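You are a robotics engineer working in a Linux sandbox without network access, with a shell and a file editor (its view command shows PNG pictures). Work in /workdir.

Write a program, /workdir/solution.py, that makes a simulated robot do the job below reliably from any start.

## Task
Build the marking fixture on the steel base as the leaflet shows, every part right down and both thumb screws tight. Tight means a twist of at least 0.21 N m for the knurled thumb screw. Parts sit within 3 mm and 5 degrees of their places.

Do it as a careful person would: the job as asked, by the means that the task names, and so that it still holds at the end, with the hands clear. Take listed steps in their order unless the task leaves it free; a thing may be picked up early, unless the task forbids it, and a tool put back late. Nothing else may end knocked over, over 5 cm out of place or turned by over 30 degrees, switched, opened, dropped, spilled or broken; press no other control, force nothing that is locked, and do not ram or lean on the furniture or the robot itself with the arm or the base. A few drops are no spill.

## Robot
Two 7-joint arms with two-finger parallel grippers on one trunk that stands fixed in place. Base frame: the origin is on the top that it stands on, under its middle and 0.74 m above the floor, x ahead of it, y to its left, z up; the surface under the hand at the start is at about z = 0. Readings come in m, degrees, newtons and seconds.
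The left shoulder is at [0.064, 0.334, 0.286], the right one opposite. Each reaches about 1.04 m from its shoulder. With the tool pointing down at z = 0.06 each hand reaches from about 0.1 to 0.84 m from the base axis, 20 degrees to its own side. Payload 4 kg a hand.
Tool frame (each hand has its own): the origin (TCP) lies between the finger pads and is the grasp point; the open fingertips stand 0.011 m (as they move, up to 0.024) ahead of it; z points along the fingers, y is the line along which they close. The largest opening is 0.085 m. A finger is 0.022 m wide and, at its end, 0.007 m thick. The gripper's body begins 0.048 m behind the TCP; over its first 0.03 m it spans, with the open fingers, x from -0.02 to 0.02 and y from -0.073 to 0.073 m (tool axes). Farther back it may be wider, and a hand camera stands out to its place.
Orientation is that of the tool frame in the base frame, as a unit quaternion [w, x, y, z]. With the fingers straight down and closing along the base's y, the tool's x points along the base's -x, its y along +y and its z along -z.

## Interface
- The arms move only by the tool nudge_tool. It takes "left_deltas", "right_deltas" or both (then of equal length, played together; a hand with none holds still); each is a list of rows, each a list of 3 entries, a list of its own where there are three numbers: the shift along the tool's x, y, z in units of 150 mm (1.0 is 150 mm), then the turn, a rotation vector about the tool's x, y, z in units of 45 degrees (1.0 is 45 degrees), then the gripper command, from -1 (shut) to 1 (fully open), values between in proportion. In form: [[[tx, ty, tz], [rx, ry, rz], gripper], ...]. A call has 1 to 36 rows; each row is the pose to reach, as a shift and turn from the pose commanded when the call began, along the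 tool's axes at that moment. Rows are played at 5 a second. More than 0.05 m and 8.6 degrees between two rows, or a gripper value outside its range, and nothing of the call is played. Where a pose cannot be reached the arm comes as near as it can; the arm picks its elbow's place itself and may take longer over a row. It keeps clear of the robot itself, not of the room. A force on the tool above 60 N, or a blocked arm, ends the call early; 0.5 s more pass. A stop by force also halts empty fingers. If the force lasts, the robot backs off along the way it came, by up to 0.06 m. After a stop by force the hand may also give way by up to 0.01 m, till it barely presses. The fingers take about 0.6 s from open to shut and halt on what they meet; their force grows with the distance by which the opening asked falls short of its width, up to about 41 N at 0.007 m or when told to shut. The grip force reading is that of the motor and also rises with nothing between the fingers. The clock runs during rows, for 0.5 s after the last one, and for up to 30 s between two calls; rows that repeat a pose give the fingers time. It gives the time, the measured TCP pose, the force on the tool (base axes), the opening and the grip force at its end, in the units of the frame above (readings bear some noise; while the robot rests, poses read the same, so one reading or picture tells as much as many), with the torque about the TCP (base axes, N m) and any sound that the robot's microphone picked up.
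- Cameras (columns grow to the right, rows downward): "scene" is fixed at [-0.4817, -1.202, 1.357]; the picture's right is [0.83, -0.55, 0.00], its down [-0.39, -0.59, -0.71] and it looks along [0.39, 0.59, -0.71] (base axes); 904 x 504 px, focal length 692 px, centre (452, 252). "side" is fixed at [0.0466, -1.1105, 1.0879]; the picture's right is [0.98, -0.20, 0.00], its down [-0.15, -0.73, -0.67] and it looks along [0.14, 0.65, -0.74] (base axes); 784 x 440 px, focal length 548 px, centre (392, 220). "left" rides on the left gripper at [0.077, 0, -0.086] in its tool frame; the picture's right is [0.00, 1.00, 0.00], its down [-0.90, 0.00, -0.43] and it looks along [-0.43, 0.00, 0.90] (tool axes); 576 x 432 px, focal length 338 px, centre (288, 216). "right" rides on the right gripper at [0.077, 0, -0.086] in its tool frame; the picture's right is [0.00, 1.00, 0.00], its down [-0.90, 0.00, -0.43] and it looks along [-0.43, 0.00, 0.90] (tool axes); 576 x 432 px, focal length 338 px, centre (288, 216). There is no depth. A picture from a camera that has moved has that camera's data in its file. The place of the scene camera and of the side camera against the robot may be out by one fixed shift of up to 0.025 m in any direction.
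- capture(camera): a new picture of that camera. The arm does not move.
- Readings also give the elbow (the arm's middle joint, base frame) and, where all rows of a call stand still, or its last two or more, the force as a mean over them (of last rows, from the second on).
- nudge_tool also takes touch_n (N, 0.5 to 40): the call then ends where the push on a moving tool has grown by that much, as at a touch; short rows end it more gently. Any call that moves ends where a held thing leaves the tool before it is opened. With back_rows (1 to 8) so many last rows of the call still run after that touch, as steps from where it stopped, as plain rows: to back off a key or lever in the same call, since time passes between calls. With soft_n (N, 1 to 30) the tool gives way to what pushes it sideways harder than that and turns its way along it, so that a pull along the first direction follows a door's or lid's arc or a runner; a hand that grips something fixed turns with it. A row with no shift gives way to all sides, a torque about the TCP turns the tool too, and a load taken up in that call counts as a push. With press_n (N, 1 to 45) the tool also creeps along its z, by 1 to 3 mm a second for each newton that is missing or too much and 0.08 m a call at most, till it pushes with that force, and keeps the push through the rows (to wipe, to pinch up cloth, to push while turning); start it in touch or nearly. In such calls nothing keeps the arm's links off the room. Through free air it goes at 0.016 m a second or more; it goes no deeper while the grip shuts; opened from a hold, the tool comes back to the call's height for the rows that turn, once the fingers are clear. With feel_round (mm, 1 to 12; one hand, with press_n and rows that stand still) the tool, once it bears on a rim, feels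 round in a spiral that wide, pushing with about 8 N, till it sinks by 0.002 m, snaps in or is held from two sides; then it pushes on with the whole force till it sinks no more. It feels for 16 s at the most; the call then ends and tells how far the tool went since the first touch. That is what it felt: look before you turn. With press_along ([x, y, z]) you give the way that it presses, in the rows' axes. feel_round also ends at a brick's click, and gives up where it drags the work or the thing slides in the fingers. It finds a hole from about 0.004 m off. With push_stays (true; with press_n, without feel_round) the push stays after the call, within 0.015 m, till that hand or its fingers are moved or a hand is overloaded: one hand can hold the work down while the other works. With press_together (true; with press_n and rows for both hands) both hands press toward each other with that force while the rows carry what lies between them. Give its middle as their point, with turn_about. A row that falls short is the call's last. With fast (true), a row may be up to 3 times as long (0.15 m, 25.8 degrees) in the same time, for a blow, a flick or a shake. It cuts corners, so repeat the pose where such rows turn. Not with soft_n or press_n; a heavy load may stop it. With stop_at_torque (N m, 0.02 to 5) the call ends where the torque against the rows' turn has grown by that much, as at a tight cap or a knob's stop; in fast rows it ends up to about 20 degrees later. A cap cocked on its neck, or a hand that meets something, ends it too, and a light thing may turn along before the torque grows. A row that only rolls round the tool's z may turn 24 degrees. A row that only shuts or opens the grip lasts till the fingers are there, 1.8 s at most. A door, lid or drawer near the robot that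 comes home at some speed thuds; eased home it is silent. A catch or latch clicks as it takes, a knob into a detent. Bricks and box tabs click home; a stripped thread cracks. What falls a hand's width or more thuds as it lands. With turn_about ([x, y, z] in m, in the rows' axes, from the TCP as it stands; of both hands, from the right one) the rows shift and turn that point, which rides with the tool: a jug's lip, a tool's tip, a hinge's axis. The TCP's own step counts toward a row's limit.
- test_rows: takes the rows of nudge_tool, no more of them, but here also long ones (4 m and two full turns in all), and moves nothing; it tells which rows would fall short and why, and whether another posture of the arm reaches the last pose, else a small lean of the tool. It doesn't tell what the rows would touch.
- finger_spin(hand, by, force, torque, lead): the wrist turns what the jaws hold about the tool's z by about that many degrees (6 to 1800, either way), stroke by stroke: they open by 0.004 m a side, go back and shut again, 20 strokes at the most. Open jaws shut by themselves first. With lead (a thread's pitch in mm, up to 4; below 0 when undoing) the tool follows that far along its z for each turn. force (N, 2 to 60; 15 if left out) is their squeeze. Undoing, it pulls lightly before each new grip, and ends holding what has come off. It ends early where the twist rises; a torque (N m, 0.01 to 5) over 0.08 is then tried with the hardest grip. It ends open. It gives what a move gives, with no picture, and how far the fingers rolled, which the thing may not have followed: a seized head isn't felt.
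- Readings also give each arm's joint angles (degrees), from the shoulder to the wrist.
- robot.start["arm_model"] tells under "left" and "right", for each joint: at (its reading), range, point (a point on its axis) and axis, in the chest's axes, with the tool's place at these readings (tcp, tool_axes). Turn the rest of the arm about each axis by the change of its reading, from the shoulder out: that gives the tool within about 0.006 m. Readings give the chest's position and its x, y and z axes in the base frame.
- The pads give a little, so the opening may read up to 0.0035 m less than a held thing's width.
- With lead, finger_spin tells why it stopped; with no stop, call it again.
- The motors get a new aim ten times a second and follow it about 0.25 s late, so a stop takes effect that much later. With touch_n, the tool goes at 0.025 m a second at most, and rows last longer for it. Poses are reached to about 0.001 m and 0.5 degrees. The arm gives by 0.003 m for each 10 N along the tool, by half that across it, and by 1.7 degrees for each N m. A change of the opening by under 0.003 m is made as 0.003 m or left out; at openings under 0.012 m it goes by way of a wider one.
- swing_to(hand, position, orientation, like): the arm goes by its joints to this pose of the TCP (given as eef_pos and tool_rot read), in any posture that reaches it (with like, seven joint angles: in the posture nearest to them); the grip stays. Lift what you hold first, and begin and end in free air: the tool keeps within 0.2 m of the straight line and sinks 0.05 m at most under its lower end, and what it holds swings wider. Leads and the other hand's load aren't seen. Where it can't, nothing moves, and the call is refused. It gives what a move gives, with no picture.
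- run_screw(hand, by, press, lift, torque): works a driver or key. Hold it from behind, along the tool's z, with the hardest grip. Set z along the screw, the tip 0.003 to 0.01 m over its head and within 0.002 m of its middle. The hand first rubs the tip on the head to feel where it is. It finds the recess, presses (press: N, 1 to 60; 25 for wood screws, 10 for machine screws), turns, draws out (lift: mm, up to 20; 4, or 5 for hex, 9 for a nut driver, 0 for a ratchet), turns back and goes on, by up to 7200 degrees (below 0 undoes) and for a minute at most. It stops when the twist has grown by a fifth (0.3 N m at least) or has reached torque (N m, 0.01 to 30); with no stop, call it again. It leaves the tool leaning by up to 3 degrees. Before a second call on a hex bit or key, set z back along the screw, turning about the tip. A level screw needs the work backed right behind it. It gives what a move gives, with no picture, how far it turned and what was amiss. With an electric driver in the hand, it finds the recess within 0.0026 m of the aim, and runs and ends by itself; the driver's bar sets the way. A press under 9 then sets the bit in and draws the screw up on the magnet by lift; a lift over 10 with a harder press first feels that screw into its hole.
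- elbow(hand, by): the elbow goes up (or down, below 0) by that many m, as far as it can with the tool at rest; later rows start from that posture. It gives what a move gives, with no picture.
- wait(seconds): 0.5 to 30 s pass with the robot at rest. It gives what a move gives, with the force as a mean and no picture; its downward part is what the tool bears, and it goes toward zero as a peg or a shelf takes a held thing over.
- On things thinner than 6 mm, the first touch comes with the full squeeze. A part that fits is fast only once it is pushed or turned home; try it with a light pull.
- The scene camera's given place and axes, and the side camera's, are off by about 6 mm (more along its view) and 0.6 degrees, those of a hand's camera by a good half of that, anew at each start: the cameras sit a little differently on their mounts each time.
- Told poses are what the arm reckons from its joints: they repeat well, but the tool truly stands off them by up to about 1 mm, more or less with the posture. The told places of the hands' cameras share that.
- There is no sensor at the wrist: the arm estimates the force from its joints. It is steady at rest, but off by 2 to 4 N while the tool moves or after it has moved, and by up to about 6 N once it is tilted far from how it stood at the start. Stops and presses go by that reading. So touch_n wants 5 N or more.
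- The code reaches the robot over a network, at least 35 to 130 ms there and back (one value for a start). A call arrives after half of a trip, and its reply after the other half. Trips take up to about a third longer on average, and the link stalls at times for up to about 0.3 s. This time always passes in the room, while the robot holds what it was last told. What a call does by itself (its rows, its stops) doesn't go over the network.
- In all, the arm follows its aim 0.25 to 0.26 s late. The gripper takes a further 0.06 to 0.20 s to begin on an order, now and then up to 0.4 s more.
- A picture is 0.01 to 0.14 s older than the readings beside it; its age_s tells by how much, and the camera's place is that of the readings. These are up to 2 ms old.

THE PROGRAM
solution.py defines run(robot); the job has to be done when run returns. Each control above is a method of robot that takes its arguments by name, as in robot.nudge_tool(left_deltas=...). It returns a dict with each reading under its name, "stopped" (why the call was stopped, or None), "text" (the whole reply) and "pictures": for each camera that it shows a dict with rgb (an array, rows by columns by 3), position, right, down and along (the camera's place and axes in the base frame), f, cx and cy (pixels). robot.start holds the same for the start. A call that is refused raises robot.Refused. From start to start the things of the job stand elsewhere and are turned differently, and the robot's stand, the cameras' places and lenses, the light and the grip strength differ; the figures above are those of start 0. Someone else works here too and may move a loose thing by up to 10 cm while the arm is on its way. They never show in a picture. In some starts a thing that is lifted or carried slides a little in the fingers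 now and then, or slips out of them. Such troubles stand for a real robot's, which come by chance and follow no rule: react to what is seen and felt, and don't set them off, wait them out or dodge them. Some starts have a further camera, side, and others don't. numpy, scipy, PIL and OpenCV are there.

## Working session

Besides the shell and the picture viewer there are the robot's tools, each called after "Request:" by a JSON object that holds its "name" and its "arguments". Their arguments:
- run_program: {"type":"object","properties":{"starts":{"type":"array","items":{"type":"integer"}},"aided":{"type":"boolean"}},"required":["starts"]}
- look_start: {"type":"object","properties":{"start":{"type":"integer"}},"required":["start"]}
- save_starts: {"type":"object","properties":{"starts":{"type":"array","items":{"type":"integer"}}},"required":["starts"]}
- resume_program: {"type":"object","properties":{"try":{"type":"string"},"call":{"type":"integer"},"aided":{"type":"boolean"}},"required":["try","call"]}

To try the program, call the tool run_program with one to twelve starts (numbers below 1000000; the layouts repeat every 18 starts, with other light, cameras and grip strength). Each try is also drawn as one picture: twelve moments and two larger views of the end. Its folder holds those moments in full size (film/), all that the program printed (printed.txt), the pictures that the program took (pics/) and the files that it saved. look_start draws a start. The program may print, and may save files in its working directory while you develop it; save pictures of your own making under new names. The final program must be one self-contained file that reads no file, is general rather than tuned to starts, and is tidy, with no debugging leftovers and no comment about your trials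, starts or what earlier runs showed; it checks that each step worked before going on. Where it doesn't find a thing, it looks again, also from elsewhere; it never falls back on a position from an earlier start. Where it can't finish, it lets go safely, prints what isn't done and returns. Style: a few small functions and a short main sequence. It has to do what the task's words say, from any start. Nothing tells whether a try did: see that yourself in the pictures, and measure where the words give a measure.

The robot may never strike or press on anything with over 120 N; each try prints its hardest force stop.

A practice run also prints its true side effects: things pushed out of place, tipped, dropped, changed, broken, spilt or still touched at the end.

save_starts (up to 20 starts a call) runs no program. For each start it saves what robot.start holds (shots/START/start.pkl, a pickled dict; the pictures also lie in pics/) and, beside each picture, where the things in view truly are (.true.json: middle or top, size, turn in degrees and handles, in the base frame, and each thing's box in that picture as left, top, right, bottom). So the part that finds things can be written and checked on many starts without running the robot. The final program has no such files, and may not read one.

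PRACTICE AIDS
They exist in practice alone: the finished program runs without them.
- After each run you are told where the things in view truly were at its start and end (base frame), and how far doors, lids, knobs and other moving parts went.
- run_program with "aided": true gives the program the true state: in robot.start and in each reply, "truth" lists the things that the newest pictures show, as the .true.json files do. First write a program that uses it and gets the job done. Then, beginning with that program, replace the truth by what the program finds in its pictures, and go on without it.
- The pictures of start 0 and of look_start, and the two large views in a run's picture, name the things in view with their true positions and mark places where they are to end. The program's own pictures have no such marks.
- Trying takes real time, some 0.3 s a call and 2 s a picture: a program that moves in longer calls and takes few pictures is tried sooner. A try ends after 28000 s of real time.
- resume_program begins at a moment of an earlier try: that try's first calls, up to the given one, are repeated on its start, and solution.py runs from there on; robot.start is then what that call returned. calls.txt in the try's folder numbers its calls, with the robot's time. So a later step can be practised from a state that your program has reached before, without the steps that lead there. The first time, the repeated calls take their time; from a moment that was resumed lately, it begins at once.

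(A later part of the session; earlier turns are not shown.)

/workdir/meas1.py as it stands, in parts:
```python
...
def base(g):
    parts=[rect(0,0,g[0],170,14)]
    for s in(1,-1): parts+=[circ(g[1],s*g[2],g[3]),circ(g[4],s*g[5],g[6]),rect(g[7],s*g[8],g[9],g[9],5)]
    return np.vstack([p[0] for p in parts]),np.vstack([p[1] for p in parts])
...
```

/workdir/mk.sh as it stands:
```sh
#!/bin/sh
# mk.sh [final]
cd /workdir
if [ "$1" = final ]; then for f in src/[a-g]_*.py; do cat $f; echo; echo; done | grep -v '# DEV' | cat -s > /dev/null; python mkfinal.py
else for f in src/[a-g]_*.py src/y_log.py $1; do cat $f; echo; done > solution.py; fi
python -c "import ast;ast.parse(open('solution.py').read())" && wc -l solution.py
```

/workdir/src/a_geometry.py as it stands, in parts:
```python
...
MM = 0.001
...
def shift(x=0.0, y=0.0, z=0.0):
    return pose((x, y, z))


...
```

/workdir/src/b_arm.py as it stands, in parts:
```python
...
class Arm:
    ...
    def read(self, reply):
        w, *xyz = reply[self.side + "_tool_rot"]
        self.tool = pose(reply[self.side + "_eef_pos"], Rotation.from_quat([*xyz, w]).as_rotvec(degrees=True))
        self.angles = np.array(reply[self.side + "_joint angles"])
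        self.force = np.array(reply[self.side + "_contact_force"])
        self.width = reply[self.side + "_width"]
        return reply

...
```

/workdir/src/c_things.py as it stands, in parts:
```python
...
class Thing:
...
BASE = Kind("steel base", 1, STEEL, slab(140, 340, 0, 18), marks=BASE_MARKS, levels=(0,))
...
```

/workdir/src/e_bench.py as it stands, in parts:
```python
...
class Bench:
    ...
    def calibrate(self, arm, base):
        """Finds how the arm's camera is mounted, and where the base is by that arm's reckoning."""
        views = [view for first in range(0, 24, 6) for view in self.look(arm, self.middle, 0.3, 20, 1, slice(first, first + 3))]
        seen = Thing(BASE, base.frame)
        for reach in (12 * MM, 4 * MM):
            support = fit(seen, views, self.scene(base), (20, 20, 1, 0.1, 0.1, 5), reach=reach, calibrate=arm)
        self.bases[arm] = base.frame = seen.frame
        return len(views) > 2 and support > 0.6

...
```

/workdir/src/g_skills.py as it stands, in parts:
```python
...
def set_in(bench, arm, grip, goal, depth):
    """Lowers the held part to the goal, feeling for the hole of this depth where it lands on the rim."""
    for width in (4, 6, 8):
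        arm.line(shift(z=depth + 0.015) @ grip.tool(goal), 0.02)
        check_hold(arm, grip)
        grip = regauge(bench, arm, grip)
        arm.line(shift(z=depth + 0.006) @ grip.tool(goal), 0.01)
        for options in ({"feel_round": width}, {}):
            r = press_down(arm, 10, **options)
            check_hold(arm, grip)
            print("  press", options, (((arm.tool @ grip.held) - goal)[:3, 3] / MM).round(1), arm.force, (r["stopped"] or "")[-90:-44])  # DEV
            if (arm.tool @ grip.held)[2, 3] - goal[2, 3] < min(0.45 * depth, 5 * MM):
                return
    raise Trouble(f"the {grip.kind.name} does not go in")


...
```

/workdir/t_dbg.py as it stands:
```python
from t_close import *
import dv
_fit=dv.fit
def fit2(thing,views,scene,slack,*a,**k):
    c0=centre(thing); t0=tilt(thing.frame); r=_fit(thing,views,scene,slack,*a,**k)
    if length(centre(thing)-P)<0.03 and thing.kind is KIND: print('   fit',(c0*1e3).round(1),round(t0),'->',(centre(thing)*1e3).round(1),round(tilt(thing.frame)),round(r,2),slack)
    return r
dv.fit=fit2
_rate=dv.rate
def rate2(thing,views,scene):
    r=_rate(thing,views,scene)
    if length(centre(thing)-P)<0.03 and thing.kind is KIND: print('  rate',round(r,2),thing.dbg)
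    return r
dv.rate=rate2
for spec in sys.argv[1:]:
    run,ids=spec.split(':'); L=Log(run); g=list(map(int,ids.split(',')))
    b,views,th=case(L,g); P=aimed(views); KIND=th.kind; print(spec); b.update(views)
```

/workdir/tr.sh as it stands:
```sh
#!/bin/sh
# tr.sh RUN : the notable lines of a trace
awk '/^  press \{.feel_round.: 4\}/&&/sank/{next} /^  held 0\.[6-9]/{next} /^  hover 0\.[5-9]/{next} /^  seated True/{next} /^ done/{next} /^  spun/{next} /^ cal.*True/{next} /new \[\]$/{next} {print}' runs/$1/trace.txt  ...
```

```bash
cd /workdir && sed "s/ cpu[0-9]*//; s/'//g" runs/021_start14/trace.txt | cut -c1-150 | tail -n +151 | grep -v "^  seated True\|^ done"; python lg.py 021_start14 35 36 37 38 39 40
```

```text
 part pin [484 167   6] t90 h2 r0.69 err [ 1.6 -0.   0.5] true t90 y-180.0
 move [t1932 v138] ASIDE C2.59 left g1.53 c0.37/0.68 lean30/60
  hover 0.72 [-0.4  0.1 -0.2]
   STOP set_down stopped in row 7 (left hand): the force on the tool changed by as much as was asked; the commanded pose now lies on the rows line
 update [t2005 v142] 3 new [pin [482 166  19] t0 h-115 r0.83]
 part pin [482 166  19] t0 h-115 r0.83 err [ 1.5 -0.1 -0. ] true t0 y28.0
 move [t2005 v142] direct C0.71 left g0.60 c0.03/0.09 lean5/5
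  hover 0.82 [-0.4  0.6 -0. ]
  held 0.52 [-0.7 -0.2 -0.4] [-0.  -0.7  0. ]
  press {feel_round: 4} [-1.1  1.   0. ] [-1.1 -1.4  0.7] ank and bears again, or is held from two sides
STEP brass pin (-8, -99) [t2061 v146]
 update [t2090 v149] 3 new [pin [549 502  19] t0 h-0 r0.78]
 part pin [549 502  19] t0 h-0 r0.78 err [ 1.6 -0.1  0. ] true t0 y-123.0
 move [t2090 v149] direct C0.77 left g0.71 c0.00/0.06 lean0/0
  hover 0.69 [-0.1 -0.2 -0.1]
   STOP travel stopped (left hand): the held thing left the tool; the commanded pose is now the measured one
   SOUND [heard: thud]
   POSTURE [ 3. 33. -0. 88.  1. 58. 28.] [ 60.  27.   1. 100.  -0.  53.  91.]
brass pin: stopped (left hand): the held thing left the tool; the commanded pose is now the measured one
  LOST at [0.558 0.303 0.116] from [ 0.548  0.502 -0.   ] 0.0
  seated False 2 0.18 0 [ 2.8 -1.8 -2. ]
 lead pin [558 303  19] t0 h0 r0.00
 update [t2160 v155] 3 new [pin [549 300   6] t90 h-22 r0.72]
 update [t2194 v158] 3 new [pin [549 301   6] t90 h-23 r0.71]
 part pin [549 301   6] t90 h-23 r0.71 err [ 0.9  0.5 -0.5] true t90 y154.0
 move [t2194 v158] ASIDE C2.58 left g1.53 c0.38/0.67 lean30/60
  hover 0.76 [ 0.7  1.  -0.2]
   STOP travel stopped (left hand): the held thing left the tool; the commanded pose is now the measured one
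   SOUND [heard: thud]
brass pin: stopped (left hand): the held thing left the tool; the commanded pose is now the measured one
  LOST at [0.492 0.329 0.194] from [0.558 0.319 0.006] 0.0
 lead pin [494 314  19] t0 h0 r0.00
 update [t2250 v162] 3 new [pin [431 267  19] t180 h-139 r0.76]
 update [t2274 v165] 3 new [pin [431 267  19] t180 h-180 r0.68]
 part pin [431 267  19] t180 h-180 r0.68 err [ 1.  -0.1  0. ] true t180 y43.0
 move [t2274 v165] ASIDE C2.68 left g1.53 c0.69/0.46 lean60/30
  hover 0.71 [ 0.1  0.  -0.1]
   STOP set_down stopped in row 7 (left hand): the force on the tool changed by as much as was asked; the commanded pose now lies on the rows line
 update [t2356 v169] 3 new [pin [482 168   7] t90 h47 r0.74]
 part pin [482 168   7] t90 h47 r0.74 err [ 1.   0.2 -0.5] true t90 y46.0
 move [t2356 v169] ASIDE C2.57 left g1.53 c0.36/0.67 lean30/60
  hover 0.68 [-1.   0.2 -0.1]
 update [t2426 v173] 3 new [pin [483 167  19] t0 h-0 r0.83]
 part pin [483 167  19] t0 h-0 r0.83 err [ 1.8  0.  -0. ] true t0 y-82.0
 move [t2426 v173] direct C0.78 left g0.71 c0.00/0.06 lean0/0
  hover 0.74 [ 0.1 -0.1 -0.1]
  held 0.51 [ 1.2  0.1 -0.2] [ 0.  -1.4  0. ]
  press {feel_round: 4} [-2.   0.4  0.4] [ 0.  -0.7  0.9] ank and bears again, or is held from two sides
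STEP grooved post (45, 120) [t2485 v177]
 update [t2514 v180] 3 new [post [ 455 -333   47] t0 h90 r0.81]
 part post [ 455 -333   47] t0 h90 r0.81 err [-0.   0.7  0.8] true t0 y90.0
 move [t2514 v180] direct C0.46 right g0.27 c0.01/0.18 lean0/0
  hover 0.79 [-0.4 -0.1 -0.1]
   STOP rise stopped in row 6 (right hand): the held thing left the tool; the commanded pose is now the measured one
grooved post: the grooved post is not in the hand
  LOST at [ 0.454 -0.334  0.106] from [ 0.455 -0.333  0.004] 0.0
  seated False 2 0.18 0.17 [0.2 0.5 1.3]
 lead post [ 454 -334   42] t0 h0 r0.00
 update [t2573 v186] 3 new [post [ 417 -298   26] t90 h41 r0.80]
 update [t2599 v189] 3 new [post [ 417 -299   26] t90 h41 r0.79]
 part post [ 417 -299   26] t90 h41 r0.79 err [-0.   0.1 -0.1] true t90 y41.0
 move [t2599 v189] ASIDE C2.35 right g1.22 c0.17/0.96 lean15/75
  hover 0.85 [-0.2 -0.8  0.2]
   STOP set_down stopped in row 7 (right hand): the force on the tool changed by as much as was asked; the commanded pose now lies on the rows lin
 update [t2658 v193] 3 new [post [ 422 -496   43] t0 h-45 r0.80]
 part post [ 422 -496   43] t0 h-45 r0.80 err [-0.3  0.3  0.5] true t0 y-45.0
 move [t2658 v193] direct C0.47 right g0.27 c0.01/0.18 lean0/0
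  hover 0.78 [ 0.3 -0.3 -0.1]
   STOP travel stopped (right hand): the held thing left the tool; the commanded pose is now the measured one
   SOUND [heard: thud, thud]
   POSTURE [33. 29.  2. 75. -4. 74. 69.] [ 70.  41.  18.  70. -12.  71.  38.]
grooved post: stopped (right hand): the held thing left the tool; the commanded pose is now the measured one
  LOST at [ 0.495 -0.037  0.192] from [ 0.422 -0.496 -0.   ] 0.0
  seated False 2 0.2 0.21 [ 0.1 -0.6 -2.7]
 lead post [494 -41  42] t0 h0 r0.00
 update [t2725 v199] 3 new [block [ 372 -302    9] t0 h89 r0.75, post [486 -18  10] t90 h18 r0.77, post [ 452 -274   47] t0 h-92 r0.73] doubt [block [
 update [t2743 v202] 3 new [post [ 455 -273   47] t0 h-90 r0.85]
 part post [ 455 -273   47] t0 h-90 r0.85 err [-0.2  0.5  1.4] true t0 y-90.0
 move [t2743 v202] direct C0.46 right g0.27 c0.00/0.19 lean0/0
  hover 0.85 [ 0.1 -0.  -0.1]
  held 0.64 [ 0.3 -0.3 -0.5] [ 0.  -0.2 -0.1]
  press {feel_round: 4} [-1.1  0.9 -0.8] [-2.3 -0.6  1. ] ank and bears again, or is held from two sides
STEP grooved post (45, -120) [t2792 v206]
 update [t2814 v209] 3 new [post [485 -18  10] t90 h-162 r0.83]
 part post [485 -18  10] t90 h-162 r0.83 err [-0.9  0.9  0. ] true t90 y-162.0
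 move [t2814 v209] direct C1.86 left g0.63 c0.89/0.33 lean60/30
  hover 0.86 [ 2.4  0.2 -0.4]
  held 0.77 [ 0.7 -2.   0.7] [-0.3 -0.2 -0. ]
  press {feel_round: 4} [ 0.4 -0.   0.8] [-1.5  0.5 -0.4] ank and bears again, or is held from two sides
STEP beam shield (45, 0) [t2881 v213]
 update [t2902 v216] 3 new [shield [ 339 -192   50] t0 h91 r0.87]
 part shield [ 339 -192   50] t0 h91 r0.87 err [-0.3  0.9  0.7] true t0 y-88.0
 move [t2902 v216] direct C0.34 right g0.28 c0.01/0.05 lean0/0
  hover 0.75 [ 0.  -0.2  0. ]
  held 0.42 [-0.2 -0.3  0.4] [-0.6 -0.  -0.2]
  press {feel_round: 4} [-0.7  1.9  5.8] [  5.  -12.6   9.7] 
  press {} [-0.7  2.   5.8] [  5.2 -12.1   7.8] 
  held 0.5 [-0.2  0.3 -0.3] [0.3 0.2 0. ]
  press {feel_round: 6} [-1.6  1.7  5.5] [  5.2 -11.6   7.8] 
  press {} [-1.7  1.8  5.5] [  5.3 -11.5   7.8] 
  held 0.62 [ 0.1  0.1 -0.4] [ 0.2  0.  -0. ]
  press {feel_round: 8} [ 0.1 -0.   4.9] [ 0.6 -0.1  7.7] 
The fixture is built.
END [t3024 v222]
```

View /workdir/v/t.png

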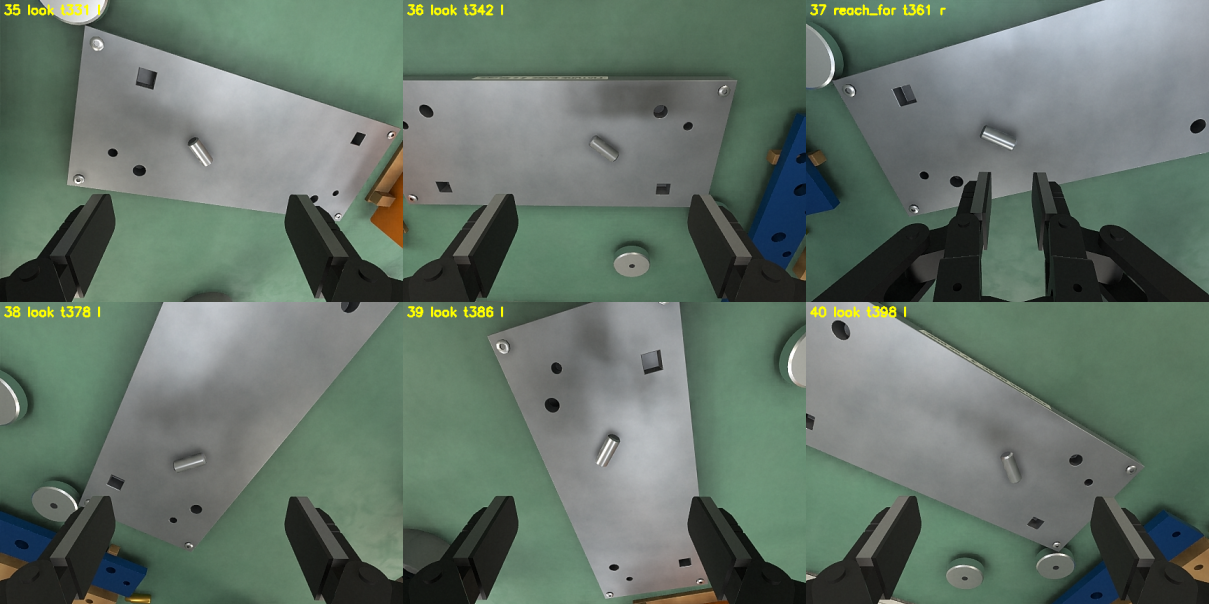

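```bash
cd /workdir && ./tr.sh 021_start0 150 | grep -v "^ update.*new \[[^,]*\]$"; OMP_NUM_THREADS=1 python t_dbg.py 021_start14:34,35,36 | grep -B2 "rate 0.[5-9]" | cut -c1-100 | head -40
```

```text
 update [t163 v22] 12 new [leaflet [ 598 -145  136] t0 h1 r0.85, shield [ 272 -391   49] t0 h90 r0.82, plate [275  91  18] t0 h90 r0.91, block [275 22
STEP dowel (-42, 108) [t163 v22]
 part dowel [ 376 -485   15] t180 h-180 r0.58 err [-0.6 -0.4  0. ] true t0 y65.0
 move [t224 v25] direct C0.79 right g0.77 c0.01/0.01 lean0/0
  held 0.33 [-0.4  0.  -0.2] [ 0.   0.1 -0. ]
  press {feel_round: 4} [ 0.2 -0.6 -0.4] [1.  0.2 1.5] ank and bears again, or is held from two sides
STEP dowel (-42, -108) [t289 v29]
 part dowel [ 411 -446   15] t180 h20 r0.68 err [ 0.1 -0.7  0. ] true t0 y156.0
 move [t315 v32] direct C1.94 right g1.22 c0.26/0.47 lean30/30
  press {feel_round: 4} [ 0.5 -0.4  0.2] [-2.1  1.5  0.2] ank and bears again, or is held from two sides
STEP nest plate (-28, 0) [t386 v37]
 update [t413 v40] 3 new [plate [275  91  17] t0 h90 r0.94, spigot [ 23 191  12] t0 h3 r0.75, spigot [521 172  11] t0 h1 r0.73, pin [232  47  16] t47 
 part plate [275  91  17] t0 h90 r0.94 err [-1.5  1.2  0.4] true t0 y0.0
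 move [t413 v40] direct C1.43 left g1.25 c0.02/0.17 lean0/0
  press {feel_round: 4} [-0.1 -0.8 -0.1] [ 2.2 -1.2  2.1] 
STEP thumb screw (-28, 135) [t489 v44]
 part screw [ 223 -646   14] t90 h162 r0.72 err [-0.3 -0.5 -0.4] true t90 y79.0
 move [t521 v47] direct C1.66 right g0.74 c0.49/0.43 lean45/45
  press {feel_round: 4} [-5.1 -3.  -0.7] [-1.5  0.7  0. ] ank and bears again, or is held from two sides
   STOP run the twist at the wrist rose to the torque asked for
STEP thumb screw (-28, -135) [t751 v54]
 part screw [ 444 -578   14] t90 h-64 r0.69 err [-0.9 -0.2 -0.4] true t90 y-154.0
 move [t780 v57] direct C2.21 right g0.77 c0.71/0.73 lean30/60
  press {feel_round: 4} [-1.2  0.2 -2.2] [0.1 0.6 2.8] ank and bears again, or is held from two sides
   STOP run the twist at the wrist rose to the torque asked for
STEP spigot (-28, 70) [t1207 v67]
 part spigot [523 171  11] t0 h-120 r0.70 err [-1.8  1.  -0. ] true t0 y135.0
 move [t1237 v70] direct C1.20 left g1.10 c0.00/0.09 lean0/0
  press {feel_round: 4} [0.9 0.6 0.9] [ 2.2 -0.2  1.9] ank and bears again, or is held from two sides
STEP spigot (-28, 0) [t1294 v74]
 update [t1318 v77] 3 new [spigot [ 24 192  11] t0 h-120 r0.66, pin [219  38  14] t57 h137 r0.59] doubt [pin [232  47  16] t47 h89 r0.08]
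 part spigot [ 24 192  11] t0 h-120 r0.66 err [-1.5  0.5  0. ] true t0 y48.0
 move [t1318 v77] direct C1.87 right g1.22 c0.25/0.40 lean10/10
  press {feel_round: 4} [0.3 0.2 1.3] [-4.1  2.8 10.2] 
STEP spigot (-28, -70) [t1407 v81]
 part spigot [224 388  11] t0 h79 r0.86 err [-2.   1.3 -0. ] true t0 y27.0
 move [t1432 v84] ASIDE C1.33 left g0.75 c0.33/0.26 lean30/30
   STOP set_down stopped in row 7 (left hand): the force on the tool changed by as much as was asked; the commanded pose now lies on the rows line
 part spigot [499 333  11] t0 h3 r0.66 err [-1.6  1.3 -0. ] true t0 y-21.0
 move [t1505 v88] direct C1.35 left g1.10 c0.00/0.25 lean0/0
  press {feel_round: 4} [ 0.7 -0.1  1.1] [ 4.9 -0.3 10.1] 
STEP brass pin (-8, 41) [t1594 v92]
 update [t1615 v95] 3 new [pin [232  35   7] t90 h-179 r0.63, pin [63 72 24] t20 h0 r0.57]
 part pin [232  35   7] t90 h-179 r0.63 err [-1.5  1.1 -0.5] true t90 y0.0
 move [t1615 v95] ASIDE C2.74 right g1.53 c0.51/0.69 lean30/60
   STOP set_down stopped in row 7 (right hand): the force on the tool changed by as much as was asked; the commanded pose now lies on the rows lin
 update [t1698 v99] 3 new [pin [ 382 -127   19] t0 h0 r0.79, pin [389   0  42] t43 h-156 r0.58]
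 part pin [ 382 -127   19] t0 h0 r0.79 err [-0.7  1.   0. ] true t0 y-97.0
 move [t1698 v99] direct C0.90 right g0.60 c0.03/0.26 lean5/5
  held 0.52 [1.7 0.1 1. ] [ 0.  -0.5  0. ]
  press {feel_round: 4} [0.3 0.4 0.4] [-0.1 -0.7  3.1] ank and bears again, or is held from two sides
STEP brass pin (-8, -29) [t1776 v103]
 part pin [395   3  19] t0 h-0 r0.76 err [-0.8  1.2 -0. ] true t0 y-173.0
 move [t1801 v106] direct C0.87 left g0.60 c0.03/0.24 lean5/5
  held 0.18 [-0.5 -0.  -0.2] [-0.   0.1  0. ]
  press {feel_round: 4} [ 1.5  1.  -0.3] [-6.  -1.6  9.6] 
STEP brass pin (-8, -99) [t1873 v110]
 lead pin [63 64 20] t29 h-40 r0.48
 part pin [56 68 19] t0 h-0 r0.74 err [-0.5  1.5  0. ] true t0 y24.0
 move [t1935 v116] direct C1.33 left g0.73 c0.31/0.29 lean5/5
  held 0.39 [0.9 0.1 0.6] [ 0.  -0.2  0. ]
  press {feel_round: 4} [ 2.2  1.8 -0.9] [-2.2 -8.2  8.4] 
STEP grooved post (45, 120) [t2010 v120]
 part post [ 319 -540   46] t0 h83 r0.79 err [-0.4  0.   0.2] true t0 y83.0
 move [t2040 v123] direct C0.32 right g0.27 c0.02/0.03 lean0/0
  held 0.57 [-1.4  0.2 -0.7] [ 0.1  1.8 -0. ]
  press {feel_round: 4} [ 0.  -1.2 -1.7] [ 6.  -4.4  8.5] 
STEP grooved post (45, -120) [t2111 v127]
 part post [ 325 -481   46] t0 h-97 r0.75 err [-0.9 -0.6  0.4] true t0 y-97.0
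 move [t2131 v130] direct C0.90 right g0.30 c0.24/0.36 lean30/30
  press {feel_round: 4} [ 0.6 -2.1  0. ] [-0.9  1.2  1.3] ank and bears again, or is held from two sides
STEP beam shield (45, 0) [t2198 v134]
 part shield [ 272 -391   49] t0 h90 r0.82 err [0.1 0.1 0.2] true t0 y-90.0
 move [t2220 v137] direct C0.48 right g0.27 c0.12/0.10 lean10/10
  held 0.42 [-0.2 -0.3  0.5] [-0.6 -0.1 -0.3]
  press {feel_round: 4} [0.5 1.  0.9] [-2.3  1.2  6.3] 
The fixture is built.
END [t2295 v141]
   fit [285.4 100.1  24. ] 90 -> [285.9 101.2  24.2] 91 0.78 (5, 5, 3, 10, 10, 10)
   fit [285.9 101.2  25.6] 90 -> [285.2 101.4  25.5] 90 0.63 (5, 5, 0.05, 0.1, 0.1, 10)
  rate 0.62 (0.63, 0.7, 0.0)
   fit [282.4 100.1  24. ] 90 -> [285.9 101.3  24.2] 89 0.76 (5, 5, 3, 10, 10, 10)
   fit [285.9 101.3  25.6] 90 -> [285.2 101.4  25.5] 90 0.66 (5, 5, 0.05, 0.1, 0.1, 10)
  rate 0.64 (0.66, 0.73, 0.0)
--
   fit [288.4 103.1  29.9] 120 -> [287.2 102.2  26.6] 120 0.48 (5, 5, 3, 10, 10, 10)
   fit [287.2 102.2  26.6] 120 -> [287.1 101.7  25.5] 117 0.5 (5, 5, 3, 2, 2, 10)
  rate 0.5 (0.5, 0.7, 0.0)
--
   fit [285.2 101.4  25.5] 90 -> [285.9 101.2  24.2] 89 0.77 (5, 5, 3, 10, 10, 10)
   fit [285.9 101.2  25.6] 90 -> [285.2 101.4  25.5] 90 0.65 (5, 5, 0.05, 0.1, 0.1, 10)
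  rate 0.64 (0.65, 0.73, 0.0)
   fit [285.2 101.4  25.5] 90 -> [285.9 101.2  24.2] 91 0.77 (5, 5, 3, 10, 10, 10)
   fit [285.9 101.2  25.6] 90 -> [285.2 101.4  25.5] 90 0.63 (5, 5, 0.05, 0.1, 0.1, 10)
  rate 0.62 (0.63, 0.7, 0.0)
   fit [287.1 101.7  25.5] 117 -> [287.  101.8  25.4] 111 0.59 (5, 5, 3, 10, 10, 10)
   fit [287.  101.8  25.4] 111 -> [287.  101.8  25.4] 111 0.58 (5, 5, 3, 2, 2, 10)
  rate 0.53 (0.58, 0.68, 0.0)
--
   fit [285.2 101.4  25.5] 90 -> [285.9 101.2  24.2] 89 0.77 (5, 5, 3, 10, 10, 10)
   fit [285.9 101.2  25.6] 90 -> [285.2 101.4  25.5] 90 0.65 (5, 5, 0.05, 0.1, 0.1, 10)
  rate 0.64 (0.65, 0.73, 0.0)
```

```bash
cd /workdir && sed -n '/STEP thumb screw (-28, -135)/,/STEP spigot/p' runs/021_start0/trace.txt | cut -c1-170; grep "cal" runs/021_start0/trace.txt
```

```text
STEP thumb screw (-28, -135) [t751 v54 cpu76]
 update [t780 v57 cpu79] 3 new ['screw [ 444 -578   14] t90 h-64 r0.69']
 part screw [ 444 -578   14] t90 h-64 r0.69 err [-0.9 -0.2 -0.4] true t90 y-154.0
 move [t780 v57 cpu80] direct C2.21 right g0.77 c0.71/0.73 lean30/60
  hover 0.73 [-1.6 -1.5  0.1]
  held 0.7 [ 0.2  0.2 -0.3] [-0.  -1.1 -0. ]
  press {'feel_round': 4} [-1.2  0.2 -2.2] [0.1 0.6 2.8] ank and bears again, or is held from two sides
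  seated True 2 0.74 0 [ 0.1  0.1 -0.1]
 done err [-0.  -0.5  0.4] true t0 y13.0
  hover 0.76 [-0.9  1.3 -0.1]
  spun left [ 166.6 -291.    65.6] ['fingers rolled: 410.0', 'strokes: 7']
  spun left [ 165.1 -290.7   62.4] ['fingers rolled: 420.0', 'strokes: 7']
  spun left [ 165.6 -290.5   59.3] ['fingers rolled: 420.0', 'strokes: 7']
  seated True 2 0.8 0 [-1.1  2.   1.1]
  hover 0.75 [-1.4  1.5  0. ]
  spun left [ 165.2 -290.6   60.7] ['fingers rolled: 410.0', 'strokes: 7']
   STOP run the twist at the wrist rose to the torque asked for
  spun left [ 165.7 -291.1   61. ] ['fingers rolled: 41.0', 'strokes: 2', 'stopped: the twist at the wrist rose to the torque asked for']
  seated True 2 0.82 0 [-0.7  2.3 -0.3]
STEP spigot (-28, 70) [t1207 v67 cpu82]
 cal [t125 v18 cpu3] left True [ 190.9 -153.9   -0.1] [-5.1  0.1 -0.8  4.9 -1.9 -4.1]
 cal [t163 v22 cpu4] right True [ 192.  -155.4    0.3] [-1.5  1.1 -0.1  1.9  1.4  3. ]
```

```bash
cd /workdir && python - <<'E'
s=open('src/e_bench.py').read()
s=s.replace("        seen = Thing(BASE, base.frame)\n","        seen = Thing(BASE, shift(z=-base.frame[2, 3]) @ base.frame)\n").replace("(20, 20, 1, 0.1, 0.1, 5), reach=reach","(20, 20, 0.2, 0.1, 0.1, 5), reach=reach")
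open('src/e_bench.py','w').write(s)
s=open('src/g_skills.py').read()
s=s.replace("< min(0.45 * depth, 5 * MM):","< min(0.45 * depth, 0.012):")
open('src/g_skills.py','w').write(s)
E
./mk.sh
```

```text
1465 solution.py
```

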